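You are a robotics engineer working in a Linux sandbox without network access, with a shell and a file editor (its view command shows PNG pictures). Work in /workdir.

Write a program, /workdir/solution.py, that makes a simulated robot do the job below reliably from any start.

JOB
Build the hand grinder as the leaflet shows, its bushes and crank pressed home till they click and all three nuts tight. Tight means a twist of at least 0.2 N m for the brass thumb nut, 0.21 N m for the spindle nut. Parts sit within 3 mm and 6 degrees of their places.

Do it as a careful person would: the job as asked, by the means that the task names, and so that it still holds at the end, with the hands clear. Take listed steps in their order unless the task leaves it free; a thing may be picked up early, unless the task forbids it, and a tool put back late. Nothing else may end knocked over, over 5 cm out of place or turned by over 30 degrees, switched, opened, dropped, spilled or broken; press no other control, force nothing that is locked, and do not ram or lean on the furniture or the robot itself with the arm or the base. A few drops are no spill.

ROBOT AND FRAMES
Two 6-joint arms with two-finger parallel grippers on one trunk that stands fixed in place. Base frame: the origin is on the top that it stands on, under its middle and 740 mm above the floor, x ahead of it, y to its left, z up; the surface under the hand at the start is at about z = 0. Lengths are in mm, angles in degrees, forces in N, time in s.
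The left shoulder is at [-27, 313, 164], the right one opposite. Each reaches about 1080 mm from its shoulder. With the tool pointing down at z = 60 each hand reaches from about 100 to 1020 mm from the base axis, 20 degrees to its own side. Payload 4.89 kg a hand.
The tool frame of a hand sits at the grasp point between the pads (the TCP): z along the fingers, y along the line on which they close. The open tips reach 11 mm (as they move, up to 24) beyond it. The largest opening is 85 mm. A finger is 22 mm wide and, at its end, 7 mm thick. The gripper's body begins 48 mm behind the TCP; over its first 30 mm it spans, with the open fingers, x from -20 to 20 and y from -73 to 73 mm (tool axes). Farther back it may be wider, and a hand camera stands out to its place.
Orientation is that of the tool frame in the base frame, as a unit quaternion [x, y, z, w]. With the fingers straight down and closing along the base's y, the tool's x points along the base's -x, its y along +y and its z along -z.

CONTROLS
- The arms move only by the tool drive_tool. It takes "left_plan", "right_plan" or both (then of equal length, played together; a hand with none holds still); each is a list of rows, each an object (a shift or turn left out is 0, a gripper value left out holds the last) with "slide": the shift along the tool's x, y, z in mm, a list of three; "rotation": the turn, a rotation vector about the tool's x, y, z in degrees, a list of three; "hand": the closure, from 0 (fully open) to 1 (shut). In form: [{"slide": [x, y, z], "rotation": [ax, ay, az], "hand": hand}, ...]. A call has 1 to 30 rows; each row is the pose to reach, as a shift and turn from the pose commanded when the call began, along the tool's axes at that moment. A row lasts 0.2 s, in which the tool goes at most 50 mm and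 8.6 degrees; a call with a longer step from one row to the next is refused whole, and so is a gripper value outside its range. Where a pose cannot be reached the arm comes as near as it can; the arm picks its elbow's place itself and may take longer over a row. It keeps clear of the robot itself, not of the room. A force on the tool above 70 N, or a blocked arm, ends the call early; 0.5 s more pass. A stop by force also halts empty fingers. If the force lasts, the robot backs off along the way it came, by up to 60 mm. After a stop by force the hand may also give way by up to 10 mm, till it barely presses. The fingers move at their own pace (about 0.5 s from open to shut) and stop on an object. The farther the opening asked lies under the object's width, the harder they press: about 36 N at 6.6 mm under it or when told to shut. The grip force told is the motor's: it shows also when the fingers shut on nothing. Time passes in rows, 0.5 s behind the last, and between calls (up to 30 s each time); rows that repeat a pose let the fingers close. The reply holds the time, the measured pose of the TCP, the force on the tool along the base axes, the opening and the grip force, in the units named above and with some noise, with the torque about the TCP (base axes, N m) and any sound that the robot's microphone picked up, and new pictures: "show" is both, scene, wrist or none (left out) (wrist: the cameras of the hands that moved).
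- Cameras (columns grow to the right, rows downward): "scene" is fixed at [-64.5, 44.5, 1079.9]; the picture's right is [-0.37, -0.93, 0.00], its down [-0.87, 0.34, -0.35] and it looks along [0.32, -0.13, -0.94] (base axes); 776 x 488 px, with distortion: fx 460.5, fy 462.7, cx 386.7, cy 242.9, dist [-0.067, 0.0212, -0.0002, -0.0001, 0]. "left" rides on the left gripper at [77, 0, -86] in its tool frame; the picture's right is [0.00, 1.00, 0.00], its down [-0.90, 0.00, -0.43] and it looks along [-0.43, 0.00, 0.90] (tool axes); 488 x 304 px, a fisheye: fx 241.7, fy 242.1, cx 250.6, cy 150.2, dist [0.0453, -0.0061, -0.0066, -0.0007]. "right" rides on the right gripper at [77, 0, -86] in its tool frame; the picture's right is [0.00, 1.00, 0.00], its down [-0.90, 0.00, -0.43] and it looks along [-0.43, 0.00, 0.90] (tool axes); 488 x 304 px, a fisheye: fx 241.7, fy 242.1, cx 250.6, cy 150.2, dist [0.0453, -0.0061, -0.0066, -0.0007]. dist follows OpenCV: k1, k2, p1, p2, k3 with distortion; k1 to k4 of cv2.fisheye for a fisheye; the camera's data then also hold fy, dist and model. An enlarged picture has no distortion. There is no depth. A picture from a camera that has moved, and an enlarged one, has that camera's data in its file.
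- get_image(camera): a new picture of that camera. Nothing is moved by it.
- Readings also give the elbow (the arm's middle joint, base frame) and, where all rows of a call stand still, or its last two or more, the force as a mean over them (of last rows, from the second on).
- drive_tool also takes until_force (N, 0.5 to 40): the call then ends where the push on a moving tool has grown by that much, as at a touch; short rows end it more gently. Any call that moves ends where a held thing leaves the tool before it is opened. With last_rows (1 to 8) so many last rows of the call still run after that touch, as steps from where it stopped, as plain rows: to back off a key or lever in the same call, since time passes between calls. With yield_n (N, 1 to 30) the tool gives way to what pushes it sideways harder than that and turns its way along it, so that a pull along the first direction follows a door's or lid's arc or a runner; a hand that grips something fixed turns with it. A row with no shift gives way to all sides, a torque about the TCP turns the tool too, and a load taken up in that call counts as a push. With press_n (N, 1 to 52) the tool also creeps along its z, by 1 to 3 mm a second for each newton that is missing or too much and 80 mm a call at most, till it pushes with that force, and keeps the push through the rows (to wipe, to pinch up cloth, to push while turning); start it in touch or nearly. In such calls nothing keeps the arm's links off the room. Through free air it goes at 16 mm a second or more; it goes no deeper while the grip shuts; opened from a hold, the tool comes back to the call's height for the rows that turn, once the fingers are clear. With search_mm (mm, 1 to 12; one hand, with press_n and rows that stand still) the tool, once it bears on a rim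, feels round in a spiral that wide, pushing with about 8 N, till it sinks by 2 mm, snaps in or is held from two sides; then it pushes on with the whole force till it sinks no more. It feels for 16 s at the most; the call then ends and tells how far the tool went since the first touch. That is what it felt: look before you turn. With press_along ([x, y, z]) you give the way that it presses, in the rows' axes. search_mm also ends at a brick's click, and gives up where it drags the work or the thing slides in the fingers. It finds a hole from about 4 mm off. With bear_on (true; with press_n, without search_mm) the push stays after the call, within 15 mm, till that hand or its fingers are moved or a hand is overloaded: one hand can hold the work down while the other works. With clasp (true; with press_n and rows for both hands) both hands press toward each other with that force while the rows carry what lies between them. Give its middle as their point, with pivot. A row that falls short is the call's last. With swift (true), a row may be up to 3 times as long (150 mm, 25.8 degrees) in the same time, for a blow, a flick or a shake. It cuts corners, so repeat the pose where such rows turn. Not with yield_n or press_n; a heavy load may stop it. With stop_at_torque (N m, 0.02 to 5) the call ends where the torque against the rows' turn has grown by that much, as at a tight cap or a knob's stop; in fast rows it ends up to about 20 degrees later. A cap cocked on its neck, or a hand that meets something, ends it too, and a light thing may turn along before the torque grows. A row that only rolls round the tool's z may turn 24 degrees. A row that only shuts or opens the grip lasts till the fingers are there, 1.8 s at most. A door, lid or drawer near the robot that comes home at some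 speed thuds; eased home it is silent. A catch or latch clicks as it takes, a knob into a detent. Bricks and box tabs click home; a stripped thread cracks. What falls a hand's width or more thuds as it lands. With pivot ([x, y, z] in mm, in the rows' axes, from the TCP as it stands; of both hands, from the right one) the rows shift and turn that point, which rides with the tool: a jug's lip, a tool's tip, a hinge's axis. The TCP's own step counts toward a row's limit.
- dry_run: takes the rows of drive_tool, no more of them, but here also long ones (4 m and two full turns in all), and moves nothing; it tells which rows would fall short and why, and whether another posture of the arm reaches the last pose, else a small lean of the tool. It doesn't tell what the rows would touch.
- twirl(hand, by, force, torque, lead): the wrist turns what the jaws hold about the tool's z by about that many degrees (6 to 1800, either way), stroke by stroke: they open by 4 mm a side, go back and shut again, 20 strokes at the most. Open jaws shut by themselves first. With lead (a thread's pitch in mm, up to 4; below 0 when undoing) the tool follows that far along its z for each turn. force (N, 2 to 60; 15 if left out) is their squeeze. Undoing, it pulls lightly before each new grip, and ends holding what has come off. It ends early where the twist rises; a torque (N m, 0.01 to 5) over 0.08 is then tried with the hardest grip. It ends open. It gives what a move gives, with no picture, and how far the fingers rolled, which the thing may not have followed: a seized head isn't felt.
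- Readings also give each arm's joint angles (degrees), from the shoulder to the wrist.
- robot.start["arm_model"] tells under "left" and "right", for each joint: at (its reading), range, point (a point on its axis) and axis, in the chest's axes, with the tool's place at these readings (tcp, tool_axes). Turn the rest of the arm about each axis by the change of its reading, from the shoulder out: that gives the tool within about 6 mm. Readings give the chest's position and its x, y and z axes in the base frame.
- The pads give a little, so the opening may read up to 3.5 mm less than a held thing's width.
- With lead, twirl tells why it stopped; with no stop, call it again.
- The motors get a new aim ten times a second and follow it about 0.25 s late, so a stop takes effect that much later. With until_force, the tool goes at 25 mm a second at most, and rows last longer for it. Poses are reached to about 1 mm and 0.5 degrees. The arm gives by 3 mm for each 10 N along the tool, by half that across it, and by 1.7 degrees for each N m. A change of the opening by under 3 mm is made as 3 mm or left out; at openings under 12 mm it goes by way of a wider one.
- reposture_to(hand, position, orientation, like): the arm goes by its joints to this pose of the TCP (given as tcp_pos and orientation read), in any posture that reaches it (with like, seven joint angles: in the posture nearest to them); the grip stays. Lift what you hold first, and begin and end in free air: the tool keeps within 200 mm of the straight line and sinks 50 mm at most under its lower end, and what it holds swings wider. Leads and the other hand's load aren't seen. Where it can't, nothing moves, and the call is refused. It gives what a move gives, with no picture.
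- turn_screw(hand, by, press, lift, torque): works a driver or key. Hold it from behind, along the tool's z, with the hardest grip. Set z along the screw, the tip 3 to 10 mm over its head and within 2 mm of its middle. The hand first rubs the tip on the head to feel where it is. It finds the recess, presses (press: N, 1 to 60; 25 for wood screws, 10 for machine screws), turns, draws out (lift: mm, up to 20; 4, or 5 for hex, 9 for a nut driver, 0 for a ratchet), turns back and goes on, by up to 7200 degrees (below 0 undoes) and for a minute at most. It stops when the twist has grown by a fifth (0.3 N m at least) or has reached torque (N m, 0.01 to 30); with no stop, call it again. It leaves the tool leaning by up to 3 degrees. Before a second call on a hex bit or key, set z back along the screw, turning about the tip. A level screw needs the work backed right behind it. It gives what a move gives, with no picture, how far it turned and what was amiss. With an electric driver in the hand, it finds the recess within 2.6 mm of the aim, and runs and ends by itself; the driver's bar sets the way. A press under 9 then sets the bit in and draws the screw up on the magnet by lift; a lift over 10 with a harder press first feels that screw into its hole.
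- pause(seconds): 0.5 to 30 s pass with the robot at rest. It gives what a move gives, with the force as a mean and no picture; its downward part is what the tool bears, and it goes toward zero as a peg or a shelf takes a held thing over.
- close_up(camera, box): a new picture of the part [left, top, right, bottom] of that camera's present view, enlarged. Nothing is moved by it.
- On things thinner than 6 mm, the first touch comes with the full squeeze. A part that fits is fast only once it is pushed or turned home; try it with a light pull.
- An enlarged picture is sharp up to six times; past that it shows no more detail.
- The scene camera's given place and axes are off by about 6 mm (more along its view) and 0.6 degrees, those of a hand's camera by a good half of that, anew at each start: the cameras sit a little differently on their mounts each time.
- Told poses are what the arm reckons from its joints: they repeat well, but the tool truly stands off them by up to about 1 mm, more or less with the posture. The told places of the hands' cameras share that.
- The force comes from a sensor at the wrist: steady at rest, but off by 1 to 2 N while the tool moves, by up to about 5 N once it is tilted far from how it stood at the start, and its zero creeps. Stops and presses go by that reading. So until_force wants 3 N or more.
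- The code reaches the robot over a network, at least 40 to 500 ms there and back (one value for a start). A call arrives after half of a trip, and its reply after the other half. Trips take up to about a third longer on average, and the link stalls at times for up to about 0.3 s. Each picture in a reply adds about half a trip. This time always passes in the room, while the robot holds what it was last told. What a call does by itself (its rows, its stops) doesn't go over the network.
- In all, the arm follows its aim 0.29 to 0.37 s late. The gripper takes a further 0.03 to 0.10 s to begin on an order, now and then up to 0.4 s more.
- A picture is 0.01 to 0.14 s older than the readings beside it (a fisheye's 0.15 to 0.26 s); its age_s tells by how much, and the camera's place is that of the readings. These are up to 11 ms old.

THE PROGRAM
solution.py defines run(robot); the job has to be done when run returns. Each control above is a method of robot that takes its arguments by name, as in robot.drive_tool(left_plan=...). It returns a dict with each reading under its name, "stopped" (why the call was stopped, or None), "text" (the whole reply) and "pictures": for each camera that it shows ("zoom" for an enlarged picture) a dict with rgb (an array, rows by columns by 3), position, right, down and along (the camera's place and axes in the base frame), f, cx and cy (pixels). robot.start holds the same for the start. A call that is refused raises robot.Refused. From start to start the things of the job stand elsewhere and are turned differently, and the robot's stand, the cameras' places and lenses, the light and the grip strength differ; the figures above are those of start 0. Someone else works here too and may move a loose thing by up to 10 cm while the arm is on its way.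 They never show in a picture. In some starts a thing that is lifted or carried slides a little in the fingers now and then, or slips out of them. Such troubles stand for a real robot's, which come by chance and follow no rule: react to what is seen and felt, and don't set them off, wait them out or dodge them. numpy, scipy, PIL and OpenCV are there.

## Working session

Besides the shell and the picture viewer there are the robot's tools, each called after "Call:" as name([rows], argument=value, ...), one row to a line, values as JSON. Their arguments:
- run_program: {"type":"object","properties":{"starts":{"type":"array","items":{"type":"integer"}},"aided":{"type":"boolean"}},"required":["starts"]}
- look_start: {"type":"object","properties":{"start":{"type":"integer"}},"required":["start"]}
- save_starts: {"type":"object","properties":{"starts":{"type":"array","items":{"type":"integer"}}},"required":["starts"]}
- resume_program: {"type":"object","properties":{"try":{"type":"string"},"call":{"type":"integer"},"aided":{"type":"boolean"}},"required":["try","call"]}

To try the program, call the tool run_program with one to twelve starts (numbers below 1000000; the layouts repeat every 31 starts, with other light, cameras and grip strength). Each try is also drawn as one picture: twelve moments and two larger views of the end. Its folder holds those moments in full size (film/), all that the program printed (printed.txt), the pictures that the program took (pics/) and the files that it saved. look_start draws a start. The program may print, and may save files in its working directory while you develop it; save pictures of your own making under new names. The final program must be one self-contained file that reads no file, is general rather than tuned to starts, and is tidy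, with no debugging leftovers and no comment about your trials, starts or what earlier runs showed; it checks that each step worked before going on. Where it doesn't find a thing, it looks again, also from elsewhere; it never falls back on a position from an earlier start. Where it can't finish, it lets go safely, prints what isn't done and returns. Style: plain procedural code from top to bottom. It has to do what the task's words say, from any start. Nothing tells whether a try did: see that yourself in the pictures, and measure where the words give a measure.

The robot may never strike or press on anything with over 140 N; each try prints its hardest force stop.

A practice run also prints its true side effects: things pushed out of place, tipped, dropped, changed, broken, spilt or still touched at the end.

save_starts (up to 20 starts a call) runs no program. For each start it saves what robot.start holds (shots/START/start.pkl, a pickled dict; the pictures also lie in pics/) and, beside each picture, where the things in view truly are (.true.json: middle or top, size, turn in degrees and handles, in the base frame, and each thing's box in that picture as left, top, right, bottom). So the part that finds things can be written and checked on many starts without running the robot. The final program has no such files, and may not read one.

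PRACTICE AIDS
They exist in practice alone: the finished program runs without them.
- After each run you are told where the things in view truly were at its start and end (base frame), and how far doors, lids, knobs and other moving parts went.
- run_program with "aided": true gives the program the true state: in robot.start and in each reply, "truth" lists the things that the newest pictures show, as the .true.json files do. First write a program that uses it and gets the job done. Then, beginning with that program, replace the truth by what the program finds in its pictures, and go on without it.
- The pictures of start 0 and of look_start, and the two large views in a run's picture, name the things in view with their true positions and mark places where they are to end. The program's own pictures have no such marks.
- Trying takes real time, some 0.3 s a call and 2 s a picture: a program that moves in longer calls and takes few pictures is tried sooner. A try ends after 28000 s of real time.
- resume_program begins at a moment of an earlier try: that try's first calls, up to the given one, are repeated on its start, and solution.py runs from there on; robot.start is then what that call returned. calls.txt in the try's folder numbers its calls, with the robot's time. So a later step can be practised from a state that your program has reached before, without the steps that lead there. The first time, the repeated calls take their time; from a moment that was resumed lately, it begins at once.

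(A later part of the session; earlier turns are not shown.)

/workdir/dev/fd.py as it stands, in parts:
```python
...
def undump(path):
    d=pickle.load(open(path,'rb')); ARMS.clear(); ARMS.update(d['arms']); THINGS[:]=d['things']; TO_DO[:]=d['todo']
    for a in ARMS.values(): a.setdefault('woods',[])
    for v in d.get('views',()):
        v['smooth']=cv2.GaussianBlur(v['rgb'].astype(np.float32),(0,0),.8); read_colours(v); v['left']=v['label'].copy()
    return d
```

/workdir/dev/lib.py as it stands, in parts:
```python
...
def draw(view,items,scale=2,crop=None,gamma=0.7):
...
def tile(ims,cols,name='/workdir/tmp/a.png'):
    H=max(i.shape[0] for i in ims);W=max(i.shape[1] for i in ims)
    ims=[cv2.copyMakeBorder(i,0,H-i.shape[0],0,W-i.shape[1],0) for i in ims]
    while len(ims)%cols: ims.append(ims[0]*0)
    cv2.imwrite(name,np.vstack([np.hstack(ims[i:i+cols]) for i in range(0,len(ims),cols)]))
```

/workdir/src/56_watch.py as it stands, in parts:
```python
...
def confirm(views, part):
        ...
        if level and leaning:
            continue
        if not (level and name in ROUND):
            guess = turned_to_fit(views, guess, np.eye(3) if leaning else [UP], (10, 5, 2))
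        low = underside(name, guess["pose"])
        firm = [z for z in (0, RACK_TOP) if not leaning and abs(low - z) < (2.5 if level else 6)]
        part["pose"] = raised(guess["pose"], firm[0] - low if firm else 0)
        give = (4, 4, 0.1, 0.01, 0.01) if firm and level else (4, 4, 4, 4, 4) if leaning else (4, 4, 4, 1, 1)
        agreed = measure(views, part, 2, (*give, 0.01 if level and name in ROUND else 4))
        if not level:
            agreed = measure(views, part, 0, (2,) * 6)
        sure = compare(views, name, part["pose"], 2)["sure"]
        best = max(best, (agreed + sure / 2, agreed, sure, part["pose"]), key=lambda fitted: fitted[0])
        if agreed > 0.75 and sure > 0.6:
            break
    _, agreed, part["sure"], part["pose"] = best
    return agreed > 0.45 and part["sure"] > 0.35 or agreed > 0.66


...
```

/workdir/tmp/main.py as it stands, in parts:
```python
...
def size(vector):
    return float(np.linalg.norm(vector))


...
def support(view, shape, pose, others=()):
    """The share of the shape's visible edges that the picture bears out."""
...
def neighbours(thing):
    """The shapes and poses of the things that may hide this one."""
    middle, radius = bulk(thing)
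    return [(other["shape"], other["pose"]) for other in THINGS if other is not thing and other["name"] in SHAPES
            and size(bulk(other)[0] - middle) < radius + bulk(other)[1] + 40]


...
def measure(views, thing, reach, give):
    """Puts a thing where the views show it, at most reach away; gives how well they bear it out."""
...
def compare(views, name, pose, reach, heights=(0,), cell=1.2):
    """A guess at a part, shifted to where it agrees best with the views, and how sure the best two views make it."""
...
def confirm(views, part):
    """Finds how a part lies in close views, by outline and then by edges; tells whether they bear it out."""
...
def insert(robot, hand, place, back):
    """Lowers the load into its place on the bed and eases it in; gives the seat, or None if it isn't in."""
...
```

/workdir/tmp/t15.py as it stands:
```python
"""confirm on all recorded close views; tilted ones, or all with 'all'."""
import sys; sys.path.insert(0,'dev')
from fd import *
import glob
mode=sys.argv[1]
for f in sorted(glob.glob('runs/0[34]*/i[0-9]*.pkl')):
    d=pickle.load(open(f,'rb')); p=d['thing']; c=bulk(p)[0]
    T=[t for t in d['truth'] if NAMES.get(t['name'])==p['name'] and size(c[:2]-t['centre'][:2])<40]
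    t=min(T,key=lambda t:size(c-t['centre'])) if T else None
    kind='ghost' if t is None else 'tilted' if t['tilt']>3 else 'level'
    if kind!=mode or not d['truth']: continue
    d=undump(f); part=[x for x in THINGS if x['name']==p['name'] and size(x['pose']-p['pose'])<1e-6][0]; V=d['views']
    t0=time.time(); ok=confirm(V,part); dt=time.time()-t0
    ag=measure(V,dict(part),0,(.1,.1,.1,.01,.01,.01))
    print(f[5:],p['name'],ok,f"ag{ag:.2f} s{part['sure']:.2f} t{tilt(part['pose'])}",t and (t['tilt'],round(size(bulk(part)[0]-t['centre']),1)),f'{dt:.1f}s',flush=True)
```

```bash
cd /workdir; grep -h "refit_load" runs/042_start13/log.txt | sed -n 4,5p | cut -c1-250; grep -h "refit_load" runs/042_start3/log.txt | tail -3 | cut -c1-250;  grep -h "refit_load" runs/042_start2/log.txt | head -5 | cut -c1-250; sed -n '/^\[250 /,/^\[257 /p' runs/042_start6/log.txt | cut -c1-200 | grep -v "mount\|height\|sits" | tail -22; sed -n '/^\[488 /,/^\[505 /p' runs/042_start6/log.txt | cut -c1-260 | grep -v "measure("
```

```text
[309 632s]   refit_load(right 1views) -> True moved [-0.9  0.   1.5] turned [ 0.   1.2 -0.3] gap 8.2 (234.4,-211.9,48.1 t1.4 y-143) true[235.0, -213.0, 104.0] tilt4 yaw-115.0 z[47.0, 160.0]  
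[322 646s]   refit_load(right 1views) -> True moved [ 1.6 -1.4  2.5] turned [-0.3  0.8  0.9] gap 8.2 (233.5,-214.6,50.4 t1.1 y-144) true[234.0, -213.0, 105.0] tilt2 yaw-115.0 z[49.0, 162.0]  
[701 1608s]   refit_load(right []) -> True moved [-0.4  0.   5.6] turned [ 0.   0.5 -0.1] gap 39.9 (336.9,-0.3,68.8 t0.5 y-111) true[336.0, 0.0, 113.0] tilt1 yaw-111.0 z[71.0, 155.0]  
[728 1659s]   refit_load(right []) -> True moved [ 11.4   1.2 -17.1] turned [ -0.2 -10.4  -1. ] gap 18.3 (252.2,-77.0,141.4 t10.6 y-109)   
[743 1674s]   refit_load(right 1views) -> True moved [-7.4  1.4 26. ] turned [ 0.2 10.6 -2.5] gap 18.9 (263.1,-71.3,98.0 t11.3 y-107)   
[128 221s]   refit_load(right []) -> True moved [0.8 1.  0. ] turned [0.  1.1 0.2] gap 22.0 (324.3,-609.2,41.9 t1.1 y18) true[324.0, -611.0, 52.0] tilt1 yaw85.0 z[41.0, 63.0]  
[136 227s]   refit_load(right []) -> True moved [ 0.3  0.  -0. ] turned [-0.   0.6 -0. ] gap 22.0 (323.4,-609.2,41.8 t0.5 y18) true[323.0, -610.0, 52.0] tilt1 yaw85.0 z[41.0, 64.0]  
[169 277s]   refit_load(right []) -> True moved [-0.2  0.6  0.1] turned [ 0.1 -1.4  0. ] gap 22.4 (322.2,-563.5,41.1 t1.5 y-56) true[322.0, -564.0, 52.0] tilt0 yaw22.0 z[41.0, 63.0]  
[177 282s]   refit_load(right []) -> True moved [ 0.2 -0.  -0. ] turned [0.  0.8 0. ] gap 22.4 (321.5,-563.4,40.8 t0.7 y-57) true[321.0, -564.0, 52.0] tilt2 yaw22.0 z[40.0, 63.0]  
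[213 339s]   refit_load(right []) -> True moved [-0.   1.3  0.1] turned [-0.1 -1.4 -0. ] gap 22.4 (318.9,-516.8,40.8 t1.3 y-102) true[319.0, -517.0, 52.0] tilt1 yaw18.0 z[41.0, 63.0]  
[839 2163s]    measure(2views crank(436.8,-333.6,48.9 t143.3 y-109)s0.78 0 [6]) -> 0.24 (437.1,-333.7,49.3 t144.2 y-109)  
[839 2163s]    measure(2views crank(429.5,-340.2,22.0 t0.0 y-88)s0.78 2 [6]) -> 0.68 (430.1,-339.6,22.1 t0.0 y-90)  
[839 2163s]    measure(2views crank(433.3,-341.7,0.0 t0.0 y-82)s0.78 2 [6]) -> 0.24 (431.7,-342.1,0.0 t0.0 y-83)  
[839 2163s]    measure(2views crank(428.9,-340.2,22.0 t0.0 y-88)s0.78 2 [6]) -> 0.68 (430.1,-339.6,22.1 t0.0 y-90)  
[839 2163s]   confirm(2views crank(429.5,-340.2,22.0 t0.0 y-88)s0.78) -> True crank(430.1,-339.6,22.1 t0.0 y-90)s0.64   
[839 2163s]  inspect -> crank(430.1,-339.6,22.1 t0.0 y-90)s0.64   
[839 2163s]  plan_move(crank(430.1,-339.6,22.1 t0.0 y-90)s0.64 [(319.1,120.0,97.7 t0.0 y97)] 27 []) -> plan[right c54 w22 b40 pitch0 tool(430.1,-339.6,52.4 t180.0 y90)]  cpu11 
[846 2186s]   measure(1views crank(430.1,-339.6,22.1 t0.0 y-90)s0.64 3 [6]) -> 0.73 (430.2,-339.6,22.1 t0.0 y-90)  
[849 2192s]  take(crank(430.1,-339.6,22.1 t0.0 y-90)s0.64 plan[right c54 w22 b40 pitch0 tool(430.1,-339.6,52.4 t180.0 y90)]) -> True gap 22.0  
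[850 2194s]  insert(right [-46 0 98] 40) 
[854 2208s]   measure(1views bed(325.0,74.4,0.0 t0.0 y-83)s0.81 0 [6]) -> 0.81 (324.9,73.7,0.1 t0.0 y-83)  
[856 2208s]   refit_load(right []) -> True moved [-0.6  0.5 -0. ] turned [-0.1 -0.4  1.3] gap 22.0 (319.0,120.5,124.6 t0.2 y96)   
[859 2214s]    drive_tool right {'until_force': 8} p=[319.5, 119.4, 128.9] F=[-0.3, 0.5, 2.9] T=[-0.07, -0.01, -0.03] gap=22.0 ["stopped in row 6 (right hand): the force on the tool changed by as much
[859 2214s]   sink(right (319.3,119.1,128.0 t179.5 y-82) 8) -> 0.86   
[859 2214s]  insert -> (-46.0,0.0,98.0 t0.0 y180)  cpu6 
[862 2218s]    measure(1views bed(324.9,73.7,0.0 t0.0 y-83)s0.81 0 [6]) -> 0.80 (325.0,73.9,0.1 t0.0 y-83)  
[862 2218s]    measure(1views crank(319.2,119.5,100.6 t0.0 y97)s0.64 0 [6]) -> 0.65 (319.0,119.5,100.9 t0.1 y96)  
[862 2218s]    measure(1views crank(319.2,119.5,102.1 t0.0 y97)s0.64 0 [6]) -> 0.66 (319.0,119.4,101.3 t0.1 y96)  
[862 2218s]    measure(1views crank(319.2,119.5,110.0 t0.0 y97)s0.64 0 [6]) -> 0.45 (318.9,119.5,109.5 t0.1 y96)  
[863 2218s]  press_home(crank(319.0,119.4,101.3 t0.1 y96)s0.64 (-46.0,0.0,98.0 t0.0 y180)) 
[867 2227s]   drive_tool right {'press_n': 35} p=[320.9, 119.6, 144.0] F=[-2.4, -8.2, 35.6] T=[-0.44, 0.09, -0.02] gap=0.0 ['heard: snap'] 
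[868 2228s]  press_home -> True   
[488 930s]   confirm(2views bridge(429.3,70.1,0.0 t0.0 y-92)s0.85) -> True bridge(428.6,70.0,-0.1 t0.0 y-91)s0.85 true[429.0, 70.0, 5.0] tilt0 yaw-91.0 z[0.0, 10.0]  
[488 930s]  inspect -> bridge(428.6,70.0,-0.1 t0.0 y-91)s0.85   
[488 930s]  plan_move(bridge(428.6,70.0,-0.1 t0.0 y-91)s0.85 [(325.6,73.6,70.6 t0.0 y-83) (325.6,73.6,70.6 t0.0 y97)] 72.40 []) -> plan[left c51 w32 b32 pitch0 tool(428.6,70.0,24.7 t180.0 y89)]   
[491 937s]  take(bridge(428.6,70.0,-0.1 t0.0 y-91)s0.85 plan[left c51 w32 b32 pitch0 tool(428.6,70.0,24.7 t180.0 y89)]) -> False gap 44.4   !1 travels failed, first l(428.6,70.0,56.7 t180.0 y89)
[491 937s]  inspect(bridge(428.6,70.0,-0.1 t0.0 y-91)s0.85) 
[492 937s]    DRY  row 7 (row 7: the arm would meet the other arm; short by 40.0 mm and 10.0 degrees; another posture of the arm reaches the  !12 travels failed, first l(349.2,-82.6,88.7 t125.5 y60)
[498 959s]   confirm(2views bridge(428.6,70.0,-0.1 t0.0 y-91)s0.85) -> True bridge(428.6,70.0,-0.2 t0.0 y89)s0.84 true[429.0, 70.0, 5.0] tilt0 yaw-91.0 z[0.0, 10.0]  
[498 959s]  inspect -> bridge(428.6,70.0,-0.2 t0.0 y89)s0.84  cpu15 
[498 959s]  plan_move(bridge(428.6,70.0,-0.2 t0.0 y89)s0.84 [(325.6,73.6,70.6 t0.0 y-83) (325.6,73.6,70.6 t0.0 y97)] 72.40 [[left (428.6,70.0,24.7 t180.0 y89)]]) -> plan[right c53 w32 b32 pitch0 tool(428.6,70.0,24.6 t180.0 y-91)]   
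[507 976s]  take(bridge(428.6,70.0,-0.2 t0.0 y89)s0.84 plan[right c53 w32 b32 pitch0 tool(428.6,70.0,24.6 t180.0 y-91)]) -> True gap 32.0  
[508 978s]  insert(right [0 0 70.60] 32) 
[513 982s]   refit_load(right []) -> True moved [ 0.3 -0.1 -0. ] turned [ 0.   0.2 -0. ] gap 32.0 (326.2,73.4,143.0 t0.3 y97) true[326.0, 73.0, 148.0] tilt0 yaw-83.0 z[143.0, 153.0]  
[516 990s]   sink(right (325.8,73.8,95.5 t179.7 y-83) 8) -> 0.11   
[516 990s]  insert -> (0.0,0.0,70.6 t0.0 y180)   
[520 994s]   height_over(right bridge(326.0,74.0,70.7 t0.3 y97)s0.84 (0.0,0.0,70.6 t0.0 y180)) -> -0.35 true[326.0, 74.0, 76.0] tilt0 yaw-83.0 z[71.0, 81.0]  
[520 994s] mount -> None  cpu22 
[520 994s] mount(thumb nut [92 0 80.80]) 
[520 994s]  inspect(thumb nut(217.0,-231.5,0.0 t0.0 y2)s0.97) 
[526 1003s]   confirm(2views thumb nut(217.0,-231.5,0.0 t0.0 y2)s0.97) -> True thumb nut(217.1,-231.7,-0.2 t0.0 y-0)s0.94 true[217.0, -232.0, 7.0] tilt0 yaw-110.0 z[0.0, 14.0]  
[526 1003s]  inspect -> thumb nut(217.1,-231.7,-0.2 t0.0 y-0)s0.94   
[526 1003s]  plan_move(thumb nut(217.1,-231.7,-0.2 t0.0 y-0)s0.94 [24] 29 []) -> plan[left c54 w26.6 b32 pitch0 tool(217.1,-231.7,27.8 t180.0 y117)]  cpu8 
[536 1033s]  take(thumb nut(217.1,-231.7,-0.2 t0.0 y-0)s0.94 plan[left c54 w26.6 b32 pitch0 tool(217.1,-231.7,27.8 t180.0 y117)]) -> True gap 26.4  
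[537 1034s]  insert(left [92 0 80.80] 32) 
[542 1040s]   refit_load(left []) -> True moved [-0.3  0.8  0.3] turned [-0.1 -0.3 -0. ] gap 26.0 (338.4,-17.3,109.4 t0.2 y22) true[338.0, -17.0, 117.0] tilt2 yaw-87.0 z[109.0, 125.0]  
[545 1046s]    drive_tool left {'until_force': 4} p=[337.7, -17.8, 116.5] F=[-1.3, 0.3, -0.4] T=[-0.04, -0.18, -0.02] gap=26.0 ["stopped in row 4 (left hand): the force on the tool changed by as much as was asked; the commanded pose now lies on the row's line,
[545 1046s]   sink(left (337.6,-17.9,109.2 t179.7 y138) 4) -> 7.29   
[545 1046s]  insert -> (92.0,0.0,80.8 t0.0 y105)   
[549 1049s]   height_over(left thumb nut(337.5,-17.4,88.0 t0.2 y22)s0.94 (92.0,0.0,80.8 t0.0 y105)) -> 6.90 true[337.0, -18.0, 95.0] tilt0 yaw-87.0 z[88.0, 102.0]  
[549 1049s]  tighten(thumb nut(337.5,-17.7,87.6 t0.1 y22)s0.94 (92.0,0.0,80.8 t0.0 y105)) 
[554 1055s]   height_over(left thumb nut(337.5,-17.7,87.6 t0.1 y22)s0.94 (92.0,0.0,80.8 t0.0 y105)) -> 7.21 true[337.0, -18.0, 95.0] tilt0 yaw-87.0 z[88.0, 102.0]  
[557 1121s]    truth [('grinder bed', [317.0, 73.0, 49.0], -83.0), ('pinion spindle', [332.0, 28.0, 76.0], -156.0), ('small grindstone', [201.0, -105.0, 8.0], 91.0)] 
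[557 1121s]    twirl left {'hand': 'left', 'by': 1800.0, 'force': 15, 'torque': 0.4, 'lead': 1.25} p=[337.0, -17.6, 116.1] F=[-1.1, 0.5, -0.9] T=[-0.04, -0.18, -0.04] gap=40.4 ['fingers rolled: 1060.0', 'strokes: 7'] 
[559 1183s]    truth [('grinder bed', [317.0, 73.0, 49.0], -83.0), ('pinion spindle', [331.0, 28.0, 76.0], -156.0), ('small grindstone', [201.0, -105.0, 8.0], 91.0)] 
[559 1183s]    twirl left {'hand': 'left', 'by': 1527.6884716179056, 'force': 15, 'torque': 0.4, 'lead': 1.25} p=[337.1, -18.2, 112.9] F=[-1.5, 0.4, -0.7] T=[-0.05, -0.21, -0.04] gap=39.2 ['fingers rolled: 900.0', 'strokes: 6'] 
[561 1255s]    truth [('grinder bed', [317.0, 72.0, 49.0], -83.0), ('pinion spindle', [331.0, 28.0, 76.0], -156.0), ('small grindstone', [201.0, -105.0, 8.0], 91.0)] 
[561 1255s]    twirl left {'hand': 'left', 'by': 606.0884716179089, 'force': 15, 'torque': 0.4, 'lead': 1.25} p=[337.1, -17.8, 112.3] F=[-1.8, 0.5, -0.8] T=[-0.06, -0.24, -0.07] gap=39.2 ['fingers rolled: 537.0', 'strokes: 8'] 
[563 1270s]    truth [('grinder bed', [317.0, 72.0, 49.0], -83.0), ('pinion spindle', [331.0, 28.0, 76.0], -156.0), ('small grindstone', [201.0, -105.0, 8.0], 91.0)] 
[563 1270s]    twirl left {'hand': 'left', 'by': 433.28847161790645, 'force': 15, 'torque': 0.4, 'lead': 1.25} p=[337.5, -17.9, 112.4] F=[-1.5, 0.5, -0.9] T=[-0.07, -0.21, -0.06] gap=39.6 ['fingers rolled: 27.0', 'strokes: 2', 'stopped: the twist at the wrist 
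[563 1270s]   twirl_down(left 110.80) -> True   
[567 1274s]    height_over(left thumb nut(337.5,-17.6,87.9 t0.1 y22)s0.94 (92.0,0.0,80.8 t0.0 y105)) -> -0.12 true[337.0, -18.0, 88.0] tilt0 yaw-119.0 z[81.0, 95.0]  
[567 1274s]  tighten -> True   
[567 1274s] mount -> None  cpu14 
[567 1274s] mount(thumb nut [-92 0 80.80]) 
[567 1274s]  inspect(thumb nut(135.4,-291.1,-0.0 t0.0 y-5)s0.97) 
[576 1290s]   confirm(2views thumb nut(135.4,-291.1,-0.0 t0.0 y-5)s0.97) -> True thumb nut(135.2,-290.7,-0.0 t0.0 y0)s0.95 true[135.0, -291.0, 7.0] tilt0 yaw-143.0 z[0.0, 14.0]  
[576 1290s]  inspect -> thumb nut(135.2,-290.7,-0.0 t0.0 y0)s0.95   
[576 1290s]  plan_move(thumb nut(135.2,-290.7,-0.0 t0.0 y0)s0.95 [24] 29 []) -> plan[left c58 w26.6 b32 pitch0 tool(135.2,-290.7,28.0 t180.0 y102)]  cpu5 
[586 1315s]  take(thumb nut(135.2,-290.7,-0.0 t0.0 y0)s0.95 plan[left c58 w26.6 b32 pitch0 tool(135.2,-290.7,28.0 t180.0 y102)]) -> True gap 26.8  
[587 1317s]  insert(left [-92 0 80.80] 32) 
[593 1328s]   refit_load(left []) -> True moved [-0.2 -0.1  0.6] turned [ 0.1  0.9 -0. ] gap 26.8 (314.2,164.7,108.8 t0.8 y52) true[314.0, 164.0, 116.0] tilt1 yaw-91.0 z[108.0, 123.0]  
[595 1333s]    drive_tool left {'until_force': 4} p=[313.9, 164.8, 124.1] F=[-1.7, 0.5, -1.6] T=[-0.06, -0.22, -0.05] gap=26.8 ["stopped in row 3 (left hand): the force on the tool changed by as much as was asked; the commanded pose now lies on the row's line,
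[595 1333s]   sink(left (314.0,164.9,109.6 t179.3 y154) 4) -> 14.53   
[596 1336s]   drive_tool left {'press_n': 4} p=[313.7, 164.9, 117.6] F=[-4.3, 1.6, 5.0] T=[0.02, -0.2, -0.05] gap=26.8 [] 
[596 1336s]  insert -> (-92.0,0.0,80.8 t0.0 y135)  cpu5 
[600 1339s]   height_over(left thumb nut(314.0,164.9,88.8 t0.2 y52)s0.95 (-92.0,0.0,80.8 t0.0 y135)) -> 6.86 true[314.0, 165.0, 95.0] tilt0 yaw-92.0 z[88.0, 102.0]  
[600 1339s]  tighten(thumb nut(314.1,164.9,87.5 t0.0 y52)s0.95 (-92.0,0.0,80.8 t0.0 y135)) 
[605 1345s]   height_over(left thumb nut(314.1,164.9,87.5 t0.0 y52)s0.95 (-92.0,0.0,80.8 t0.0 y135)) -> 7.06 true[314.0, 165.0, 95.0] tilt0 yaw-92.0 z[88.0, 102.0]  
[608 1412s]    truth [('grinder bed', [317.0, 73.0, 49.0], -83.0), ('pinion spindle', [331.0, 28.0, 76.0], -156.0), ('small grindstone', [201.0, -105.0, 8.0], 91.0)] 
[608 1412s]    twirl left {'hand': 'left', 'by': 1800.0, 'force': 15, 'torque': 0.4, 'lead': 1.25} p=[313.4, 164.7, 116.9] F=[-1.9, 0.6, -0.7] T=[-0.08, -0.26, -0.05] gap=40.4 ['fingers rolled: 1050.0', 'strokes: 7'] 
[610 1474s]    truth [('grinder bed', [316.0, 73.0, 49.0], -83.0), ('pinion spindle', [331.0, 28.0, 76.0], -156.0), ('small grindstone', [201.0, -105.0, 8.0], 91.0)] 
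[610 1474s]    twirl left {'hand': 'left', 'by': 1758.0884716179091, 'force': 15, 'torque': 0.4, 'lead': 1.25} p=[314.9, 165.7, 115.6] F=[-2.0, 0.4, -0.8] T=[-0.03, -0.31, -0.07] gap=39.2 ['fingers rolled: 900.0', 'strokes: 6'] 
[612 1526s]    truth [('grinder bed', [316.0, 73.0, 49.0], -83.0), ('pinion spindle', [331.0, 28.0, 76.0], -156.0), ('small grindstone', [201.0, -105.0, 8.0], 91.0)] 
[612 1526s]    twirl left {'hand': 'left', 'by': 1383.6884716179056, 'force': 15, 'torque': 0.4, 'lead': 1.25} p=[313.8, 164.5, 120.4] F=[-2.2, 0.0, -0.4] T=[0.02, -0.31, -0.06] gap=0.0 ['fingers rolled: 325.0', 'strokes: 5', 'stopped: the grip shut on nothing
[612 1526s]   twirl_down(left 110.80) -> False   
[616 1529s]    height_over(left thumb nut(314.3,164.9,87.7 t0.1 y52)s0.95 (-92.0,0.0,80.8 t0.0 y135)) -> -0.41 true[313.0, 165.0, 88.0] tilt0 yaw-121.0 z[81.0, 95.0]  
[621 1535s]   height_over(left thumb nut(313.3,165.3,80.4 t0.1 y52)s0.95 (-92.0,0.0,80.8 t0.0 y135)) -> -0.53 true[313.0, 165.0, 88.0] tilt0 yaw-121.0 z[81.0, 95.0]  
[624 1615s]    truth [('grinder bed', [316.0, 73.0, 49.0], -83.0), ('pinion spindle', [331.0, 28.0, 76.0], -156.0), ('small grindstone', [201.0, -105.0, 8.0], 91.0)] 
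[624 1615s]    twirl left {'hand': 'left', 'by': 519.6884716179056, 'force': 15, 'torque': 0.4, 'lead': 1.25} p=[313.2, 165.3, 112.5] F=[-2.2, 0.4, -0.6] T=[-0.07, -0.29, -0.05] gap=40.4 ['fingers rolled: 396.0', 'strokes: 10', 'stopped: the twist at the wrist
[624 1615s]   twirl_down(left 110.80) -> True   
[628 1618s]    height_over(left thumb nut(313.4,164.9,80.3 t0.0 y52)s0.95 (-92.0,0.0,80.8 t0.0 y135)) -> -0.24 true[313.0, 165.0, 88.0] tilt0 yaw-124.0 z[81.0, 95.0]  
[628 1618s]  tighten -> True  cpu4 
[628 1618s] mount -> None  cpu15 
[628 1618s] mount(flange [46 0 83]) 
[628 1618s]  inspect(flange(180.2,97.4,0.0 t0.0 y-10)s0.72) 
[635 1630s]   confirm(2views flange(180.2,97.4,0.0 t0.0 y-10)s0.72) -> True flange(181.6,97.7,-0.1 t0.0 y0)s0.78 true[181.0, 98.0, 4.0] tilt0 yaw-141.0 z[0.0, 8.0]  
[635 1630s]  inspect -> flange(181.6,97.7,-0.1 t0.0 y0)s0.78   
[635 1630s]  plan_move(flange(181.6,97.7,-0.1 t0.0 y0)s0.78 [24] 60 []) -> plan[left c53 w34 b24 pitch0 tool(181.6,97.7,24.5 t180.0 y138)]   
[642 1644s]  take(flange(181.6,97.7,-0.1 t0.0 y0)s0.78 plan[left c53 w34 b24 pitch0 tool(181.6,97.7,24.5 t180.0 y138)]) -> True gap 33.6  
[643 1646s]  insert(left [46 0 83] 24) 
[648 1653s]   refit_load(left []) -> True moved [-0.1  0.1  0. ] turned [-0.  -0.3  0. ] gap 33.6 (331.2,28.3,142.9 t0.2 y-38) true[331.0, 28.0, 147.0] tilt0 yaw-179.0 z[143.0, 151.0]  
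[651 1661s]   sink(left (330.8,28.2,107.3 t179.8 y100) 8) -> -0.05   
[651 1661s]  insert -> (46.0,0.0,83.0 t0.0 y45)  cpu4 
[655 1665s]   height_over(left flange(330.9,28.2,82.7 t0.2 y-38)s0.78 (46.0,0.0,83.0 t0.0 y45)) -> 0.61 true[331.0, 28.0, 87.0] tilt0 yaw-180.0 z[83.0, 91.0]  
[655 1665s] mount -> None  cpu8 
[655 1665s] mount(stone [46 0 91]) 
[655 1665s]  inspect(stone(200.8,-105.3,0.0 t0.0 y0)s0.78) 
[665 1682s]   confirm(2views stone(200.8,-105.3,0.0 t0.0 y0)s0.78) -> True stone(200.7,-104.4,-0.1 t0.0 y0)s0.82 true[201.0, -105.0, 8.0] tilt0 yaw91.0 z[0.0, 16.0]  
[665 1682s]  inspect -> stone(200.7,-104.4,-0.1 t0.0 y0)s0.82   
[665 1682s]  plan_move(stone(200.7,-104.4,-0.1 t0.0 y0)s0.82 [24] 52 []) -> plan[right c35 w56 b32 pitch0 tool(200.7,-104.4,23.9 t180.0 y-137)]   
[674 1697s]  take(stone(200.7,-104.4,-0.1 t0.0 y0)s0.82 plan[right c35 w56 b32 pitch0 tool(200.7,-104.4,23.9 t180.0 y-137)]) -> True gap 56.0  
[675 1699s]  insert(right [46 0 91] 32) 
[680 1706s]   refit_load(right []) -> True moved [-0.1  0.7  0.5] turned [-0.   0.2  0. ] gap 56.0 (330.4,28.2,142.3 t0.1 y22) true[331.0, 28.0, 151.0] tilt0 yaw112.0 z[143.0, 159.0]  
[683 1714s]   sink(right (330.8,28.0,115.1 t179.9 y-115) 8) -> -0.29   
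[683 1714s]  insert -> (46.0,0.0,91.0 t0.0 y105)  cpu4 
[687 1718s]   height_over(right stone(330.9,28.6,90.7 t0.1 y22)s0.82 (46.0,0.0,91.0 t0.0 y105)) -> -0.19 true[331.0, 28.0, 99.0] tilt0 yaw113.0 z[91.0, 107.0]  
[687 1718s] mount -> None  cpu6 
[687 1718s] mount(flange [46 0 107.30]) 
[687 1718s]  inspect(flange(578.4,-216.1,0.0 t0.0 y10)s0.86) 
[693 1731s]   watch(15pts 184.30) -> 1views   
[693 1731s]   confirm(1views flange(578.4,-216.1,0.0 t0.0 y10)s0.86) -> True flange(577.1,-216.5,0.0 t0.0 y-0)s0.89 true[577.0, -217.0, 4.0] tilt0 yaw-111.0 z[0.0, 8.0]  
[693 1731s]  inspect -> flange(577.1,-216.5,0.0 t0.0 y-0)s0.89   
[693 1731s]  plan_move(flange(577.1,-216.5,0.0 t0.0 y-0)s0.89 [24] 35.70 []) -> plan[right c84 w34 b24 pitch0 tool(577.1,-216.5,24.6 t180.0 y-53)]  cpu4 
[701 1748s]  take(flange(577.1,-216.5,0.0 t0.0 y-0)s0.89 plan[right c84 w34 b24 pitch0 tool(577.1,-216.5,24.6 t180.0 y-53)]) -> True gap 34.0  
[702 1750s]  insert(right [46 0 107.30] 24) 
[708 1764s]   refit_load(right []) -> True moved [-0.1  0.7  0.1] turned [ 0.  -0.3  0. ] gap 34.0 (330.7,29.4,142.5 t0.4 y-83) true[331.0, 29.0, 146.0] tilt0 yaw166.0 z[142.0, 151.0]  
[711 1770s]   sink(right (331.1,28.6,131.8 t179.6 y-136) 8) -> 0.09   
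[711 1770s]  insert -> (46.0,0.0,107.3 t0.0 y0)  cpu5 
[715 1774s]   height_over(right flange(331.3,28.5,107.4 t0.1 y-83)s0.89 (46.0,0.0,107.3 t0.0 y0)) -> 0.24 true[331.0, 28.0, 111.0] tilt0 yaw166.0 z[107.0, 115.0]  
[715 1774s] mount -> None  cpu10 
[715 1774s] mount(spindle nut [46 0 115.30]) 
[715 1774s]  inspect(spindle nut(331.1,-233.0,0.0 t0.0 y-10)s0.96) 
[721 1783s]   confirm(2views spindle nut(331.1,-233.0,0.0 t0.0 y-10)s0.96) -> True spindle nut(331.0,-232.1,0.1 t0.0 y0)s0.92   
[721 1783s]  inspect -> spindle nut(331.0,-232.1,0.1 t0.0 y0)s0.92   
[721 1783s]  plan_move(spindle nut(331.0,-232.1,0.1 t0.0 y0)s0.92 [24] 27.70 []) -> plan[right c47 w30.6 b32 pitch0 tool(331.0,-232.1,27.3 t180.0 y-173)]  cpu5 
[728 1801s]  take(spindle nut(331.0,-232.1,0.1 t0.0 y0)s0.92 plan[right c47 w30.6 b32 pitch0 tool(331.0,-232.1,27.3 t180.0 y-173)]) -> True gap 30.8  
[729 1803s]  insert(right [46 0 115.30] 32) 
[734 1810s]   refit_load(right []) -> True moved [-0.1 -0.5  0.1] turned [ 0.1  0.2 -0. ] gap 30.8 (331.2,28.6,142.7 t0.3 y38)   
[737 1816s]    drive_tool right {'until_force': 4} p=[331.2, 29.0, 150.1] F=[-0.2, 0.6, 2.1] T=[0.02, 0.03, -0.04] gap=30.8 ["stopped in row 4 (right hand): the force on the tool changed by as much as was asked; the commanded pose now lies on the row's line, a
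[737 1816s]   sink(right (331.3,28.6,143.0 t179.9 y-136) 4) -> 7.08   
[737 1816s]  insert -> (46.0,0.0,115.3 t0.0 y120)  cpu3 
[741 1819s]   height_over(right spindle nut(330.9,29.0,122.4 t0.3 y37)s0.92 (46.0,0.0,115.3 t0.0 y120)) -> 7.11   
[741 1819s]  tighten(spindle nut(331.1,28.1,122.4 t0.1 y37)s0.92 (46.0,0.0,115.3 t0.0 y120)) 
[746 1824s]   height_over(right spindle nut(331.1,28.1,122.4 t0.1 y37)s0.92 (46.0,0.0,115.3 t0.0 y120)) -> 6.60   
[749 1892s]    truth [('grinder bed', [316.0, 73.0, 49.0], -83.0), ('pinion spindle', [331.0, 28.0, 76.0], 148.0), ('small grindstone', [330.0, 28.0, 99.0], 56.0)] 
[749 1892s]    twirl right {'hand': 'right', 'by': 1800.0, 'force': 15, 'torque': 0.4, 'lead': 1.25} p=[330.9, 28.4, 150.0] F=[-0.5, 0.3, 0.2] T=[-0.04, -0.06, -0.03] gap=45.2 ['fingers rolled: 1040.0', 'strokes: 7'] 
[751 1955s]    truth [('grinder bed', [316.0, 73.0, 49.0], -83.0), ('pinion spindle', [331.0, 28.0, 76.0], 96.0), ('small grindstone', [331.0, 28.0, 99.0], 4.0)] 
[751 1955s]    twirl right {'hand': 'right', 'by': 1010.0318724434683, 'force': 15, 'torque': 0.4, 'lead': 1.25} p=[331.6, 28.1, 147.2] F=[0.2, 0.6, 0.8] T=[-0.1, 0.03, -0.03] gap=45.2 ['fingers rolled: 910.0', 'strokes: 6'] 
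[753 1984s]    truth [('grinder bed', [316.0, 73.0, 49.0], -83.0), ('pinion spindle', [331.0, 28.0, 76.0], 86.0), ('small grindstone', [331.0, 28.0, 99.0], -6.0)] 
[753 1984s]    twirl right {'hand': 'right', 'by': 203.631872443465, 'force': 15, 'torque': 0.4, 'lead': 1.25} p=[332.0, 27.6, 146.2] F=[-0.1, 0.5, 0.2] T=[-0.08, -0.03, -0.05] gap=45.2 ['fingers rolled: 204.0', 'strokes: 3'] 
[753 1984s]   twirl_down(right 146.49) -> False   
[757 1987s]    height_over(right spindle nut(330.9,28.3,121.8 t0.1 y37)s0.92 (46.0,0.0,115.3 t0.0 y120)) -> 0.13   
[768 2029s]   hold_stone(right (330.7,28.2,147.1 t180.0 y97) (316.5,31.4,112.5 t104.0 y167)) -> True (316.8,31.2,112.7 t104.0 y168)  
[772 2039s]    drive_tool right {'stroke': 1} p=[330.6, 28.2, 147.5] F=[-0.4, 0.8, 0.9] T=[-0.11, -0.07, -0.03] gap=30.4 [] 
[776 2048s]    drive_tool right {'stroke': 1} p=[330.6, 28.2, 147.3] F=[0.0, 0.4, 0.5] T=[-0.07, -0.05, -0.03] gap=30.4 [] 
[780 2056s]    drive_tool right {'stroke': 1} p=[330.6, 28.0, 147.0] F=[-0.4, 0.7, 1.2] T=[-0.09, -0.08, -0.03] gap=30.4 [] 
[784 2066s]    drive_tool right {'stroke': 1} p=[330.7, 27.9, 146.9] F=[-0.2, 0.5, 1.2] T=[-0.09, -0.01, 0.01] gap=30.4 [] 
[788 2074s]    drive_tool right {'stroke': 1} p=[330.6, 27.8, 147.2] F=[0.4, 0.3, 0.2] T=[-0.05, 0.04, 0.08] gap=30.4 [] 
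[792 2083s]    drive_tool right {'stroke': 1} p=[330.5, 27.7, 147.0] F=[0.1, 0.6, 0.4] T=[-0.12, -0.06, 0.24] gap=30.8 [] 
[796 2092s]    drive_tool right {'stroke': 1} p=[330.5, 27.7, 146.8] F=[0.1, 1.3, 0.2] T=[-0.19, -0.13, 0.31] gap=30.8 [] 
[798 2094s]   wrench(right (330.7,28.2,147.1 t180.0 y97) 38.60 146.95) -> True [('grinder bed', [316.0, 73.0, 49.0], -83.0), ('pinion spindle', [331.0, 28.0, 76.0], 84.0), ('small grindstone', [331.0, 28.0, 99.0], -6.0)]  
[805 2105s]    height_over(right spindle nut(330.5,28.1,115.4 t0.1 y37)s0.92 (46.0,0.0,115.3 t0.0 y120)) -> -0.07   
[805 2105s]  tighten -> True  cpu24 
[805 2105s] mount -> None  cpu34 
[805 2105s] mount(tool rest [46 -44 14.60]) 
[805 2105s]  inspect(tool rest(319.7,-367.9,2.0 t0.0 y-33)s0.76) 
[812 2118s]   confirm(2views tool rest(319.7,-367.9,2.0 t0.0 y-33)s0.76) -> True tool rest(320.0,-367.9,0.0 t0.0 y-31)s0.76 true[320.0, -368.0, 42.0] tilt0 yaw149.0 z[0.0, 84.0]  
[812 2118s]  inspect -> tool rest(320.0,-367.9,0.0 t0.0 y-31)s0.76   
[812 2118s]  plan_move(tool rest(320.0,-367.9,0.0 t0.0 y-31)s0.76 [(287.5,22.5,14.7 t0.0 y-83) (287.5,22.5,14.7 t0.0 y97)] 59 []) -> plan[right c40 w40 b32 pitch0 tool(320.0,-367.9,94.7 t180.0 y-121)]   
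[819 2131s]  take(tool rest(320.0,-367.9,0.0 t0.0 y-31)s0.76 plan[right c40 w40 b32 pitch0 tool(320.0,-367.9,94.7 t180.0 y-121)]) -> True gap 40.0  
[820 2132s]  insert(right [46 -44 14.60] 32) 
[825 2140s]   refit_load(right []) -> True moved [-0.9  0.5  1.6] turned [ 0.1  0.2 -0.1] gap 40.0 (287.3,23.5,71.8 t0.4 y-83) true[287.0, 23.0, 116.0] tilt0 yaw97.0 z[74.0, 158.0]  
[828 2148s]    drive_tool right {'until_force': 8} p=[286.4, 22.9, 110.0] F=[-0.8, -0.6, 1.7] T=[0.04, -0.12, -0.04] gap=40.0 ["stopped in row 6 (right hand): the force on the tool changed by as much as was asked; the commanded pose now lies on the row's line,
[828 2148s]   sink(right (286.1,23.0,111.0 t179.8 y-173) 8) -> -1.02   
[828 2148s]  insert -> (46.0,-44.0,14.6 t0.0 y0)   
[832 2151s]   height_over(right tool rest(287.9,22.7,13.4 t0.2 y-83)s0.76 (46.0,-44.0,14.6 t0.0 y0)) -> -0.27 true[287.0, 22.0, 57.0] tilt0 yaw97.0 z[15.0, 99.0]  
[832 2151s] mount -> None  cpu6 
[832 2151s] mount(crank [-46 0 98]) 
[832 2151s]  inspect(crank(429.5,-340.2,22.0 t0.0 y-88)s0.78) 
[839 2163s]   confirm(2views crank(429.5,-340.2,22.0 t0.0 y-88)s0.78) -> True crank(430.1,-339.6,22.1 t0.0 y-90)s0.64   
[839 2163s]  inspect -> crank(430.1,-339.6,22.1 t0.0 y-90)s0.64   
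[839 2163s]  plan_move(crank(430.1,-339.6,22.1 t0.0 y-90)s0.64 [(319.1,120.0,97.7 t0.0 y97)] 27 []) -> plan[right c54 w22 b40 pitch0 tool(430.1,-339.6,52.4 t180.0 y90)]  cpu11 
[849 2192s]  take(crank(430.1,-339.6,22.1 t0.0 y-90)s0.64 plan[right c54 w22 b40 pitch0 tool(430.1,-339.6,52.4 t180.0 y90)]) -> True gap 22.0  
[850 2194s]  insert(right [-46 0 98] 40) 
[856 2208s]   refit_load(right []) -> True moved [-0.6  0.5 -0. ] turned [-0.1 -0.4  1.3] gap 22.0 (319.0,120.5,124.6 t0.2 y96)   
[859 2214s]    drive_tool right {'until_force': 8} p=[319.5, 119.4, 128.9] F=[-0.3, 0.5, 2.9] T=[-0.07, -0.01, -0.03] gap=22.0 ["stopped in row 6 (right hand): the force on the tool changed by as much as was asked; the commanded pose now lies on the row's line
[859 2214s]   sink(right (319.3,119.1,128.0 t179.5 y-82) 8) -> 0.86   
[859 2214s]  insert -> (-46.0,0.0,98.0 t0.0 y180)  cpu6 
[863 2218s]   height_over(right crank(319.4,119.7,99.0 t0.2 y97)s0.64 (-46.0,0.0,98.0 t0.0 y180)) -> 3.27   
[863 2218s]  press_home(crank(319.0,119.4,101.3 t0.1 y96)s0.64 (-46.0,0.0,98.0 t0.0 y180)) 
[867 2227s]   drive_tool right {'press_n': 35} p=[320.9, 119.6, 144.0] F=[-2.4, -8.2, 35.6] T=[-0.44, 0.09, -0.02] gap=0.0 ['heard: snap'] 
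[868 2228s]  press_home -> True   
[868 2228s] mount -> None  cpu21 
```

```bash
cd /workdir; cat > tmp/t19.py <<'EOF'
import sys; sys.path.insert(0,'dev')
from fd import *
import glob
ims=[]
d=undump('runs/042_start6/i256.pkl'); p=d['thing']; part=[x for x in THINGS if x['name']==p['name'] and size(x['pose']-p['pose'])<1e-6][0]; V=d['views']
print(confirm(V,part),[support(v,part['shape'],part['pose'],neighbours(part)) for v in V],[(v['hand'],v['slack']) for v in V])
ims+=[draw(v,[(part['shape'],part['pose'],neighbours(part))],2,400) for v in V[:2]]
for run,k in (('042_start13',3),('042_start3',-2),('042_start3',-1)):
    f=sorted(glob.glob(f'runs/{run}/r[0-9]*.pkl'))[k]; print(f)
    d=undump(f); part=ARMS[d['hand']]['load'][0]
    ims+=[draw(v,[(part['shape'],part['pose'],neighbours(part))],2,400) for v in d['views']]
tile(ims,4)
EOF
python tmp/t19.py
```

```text
False [0.4099850939863461, 0.39222776183613206] [('left', 1.5), ('left', 1.5)]
runs/042_start13/r309.pkl
runs/042_start3/r728.pkl
runs/042_start3/r743.pkl
```

View /workdir/tmp/a.png

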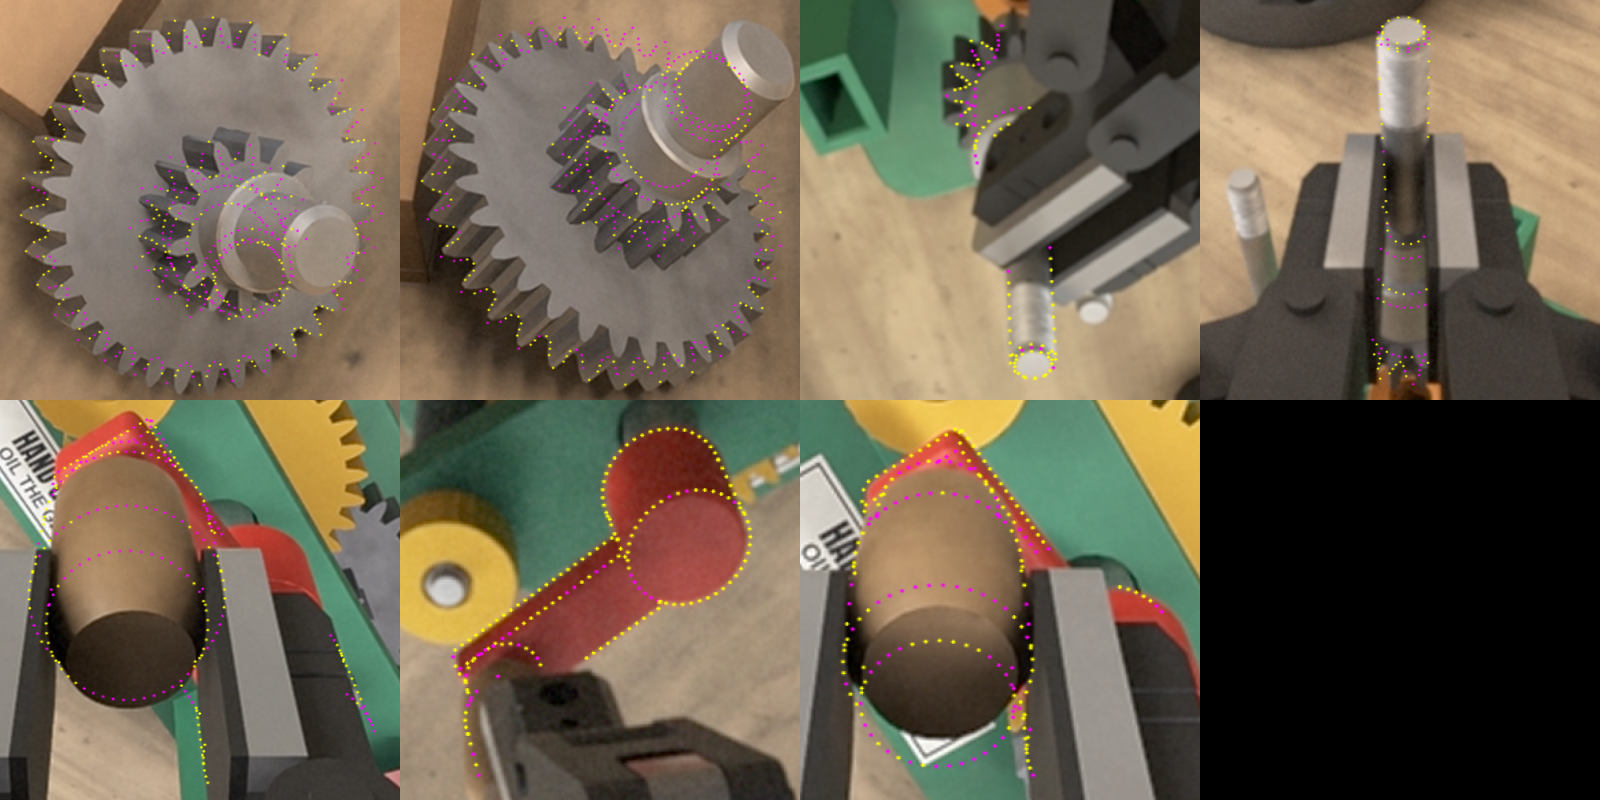

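```bash
cd /workdir; python - <<'EOF'
p='src/56_watch.py'; s=open(p).read()
old=s[s.index("        agreed = measure(views, part, 2, (*give"):s.index('        sure = compare(views, name, part["pose"], 2)["sure"]')]
new='''        if not level:
            shafts, wheels = ([p for p in part["shape"] if bool(p["teeth"]) == toothed] for toothed in (False, True))
            for reach in (4, 2):
                others = neighbours(part) + [(wheels, part["pose"])]
                part["pose"] = fit(views, shafts, part["pose"], np.array([*give, 4]), others=others, reach=reach)
        agreed = measure(views, part, 2 * level, (*give, 0.01 if level and name in ROUND else 4))
'''
s=s.replace(old,new); open(p,'w').write(s)
EOF
sed -i 's/runs\/0\[34\]\*/runs\/0[345]*/' tmp/t15.py
python tmp/t15.py tilted | grep -v "041_start11/i[23]\|034_start4/i\(1[0-9][0-9][0-9]\|[789][0-9][0-9]\)" | cut -c5- | sed 's/.pkl//'
```

```text
start1/i171 bush True ag0.70 s0.96 t75 (75, 1.3) 0.7s
start12/i245 double gear True ag0.60 s0.92 t31 (32, 1.3) 1.5s
start4/i289 pillar True ag0.85 s0.90 t91 (90, 0.4) 0.2s
start4/i615 thumb nut True ag0.60 s0.96 t180 (180, 0.9) 0.2s
start0/i262 double gear True ag0.64 s0.82 t33 (33, 0.3) 1.6s
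start5/i215 pinion True ag0.66 s0.84 t98 (98, 1.8) 1.1s
start5/i255 double gear True ag0.76 s0.90 t32 (32, 1.7) 0.4s
start5/i348 drive gear True ag0.82 s0.78 t46 (46, 1.0) 0.9s
start7/i336 drive gear True ag0.80 s0.78 t46 (46, 0.9) 0.9s
start13/i283 pinion True ag0.58 s0.81 t98 (98, 1.1) 1.2s
start13/i349 pinion True ag0.54 s0.76 t99 (99, 0.8) 1.2s
start13/i380 double gear True ag0.65 s0.89 t31 (32, 0.7) 1.5s
start13/i542 double gear True ag0.55 s0.90 t32 (32, 0.2) 1.6s
start13/i656 double gear True ag0.67 s0.89 t31 (32, 1.3) 1.6s
start5/i331 pinion True ag0.69 s0.82 t99 (98, 2.3) 1.0s
start13/i281 pinion True ag0.61 s0.79 t98 (98, 0.9) 1.0s
start13/i337 double gear True ag0.67 s0.89 t31 (32, 0.8) 1.6s
start6/i256 double gear False ag0.34 s0.85 t30 (33, 3.9) 1.3s
start6/i370 double gear True ag0.76 s0.86 t32 (33, 1.1) 1.2s
```

```bash
cd /workdir; wc -l src/*.py; ls runs | tail -20; cat solution.py | head
```

```text
   196 src/10_shapes.py
   101 src/20_arm.py
   149 src/30_fit.py
   336 src/40_move.py
    87 src/50_measure.py
   273 src/52_find.py
    93 src/54_room.py
   262 src/56_watch.py
   156 src/60_grasp.py
   500 src/70_steps.py
    33 src/90_run.py
  2186 total
038_start2
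038_start5
038_start7
039_start12
040_start11
040_start13
040_start17
040_start5
041_start11
041_start13
041_start17
041_start5
042_start1
042_start11
042_start13
042_start18
042_start2
042_start3
042_start4
042_start6
import sys; sys.path.insert(0,'/workdir/dev')
import drv
def run(robot): drv.run(robot)
```

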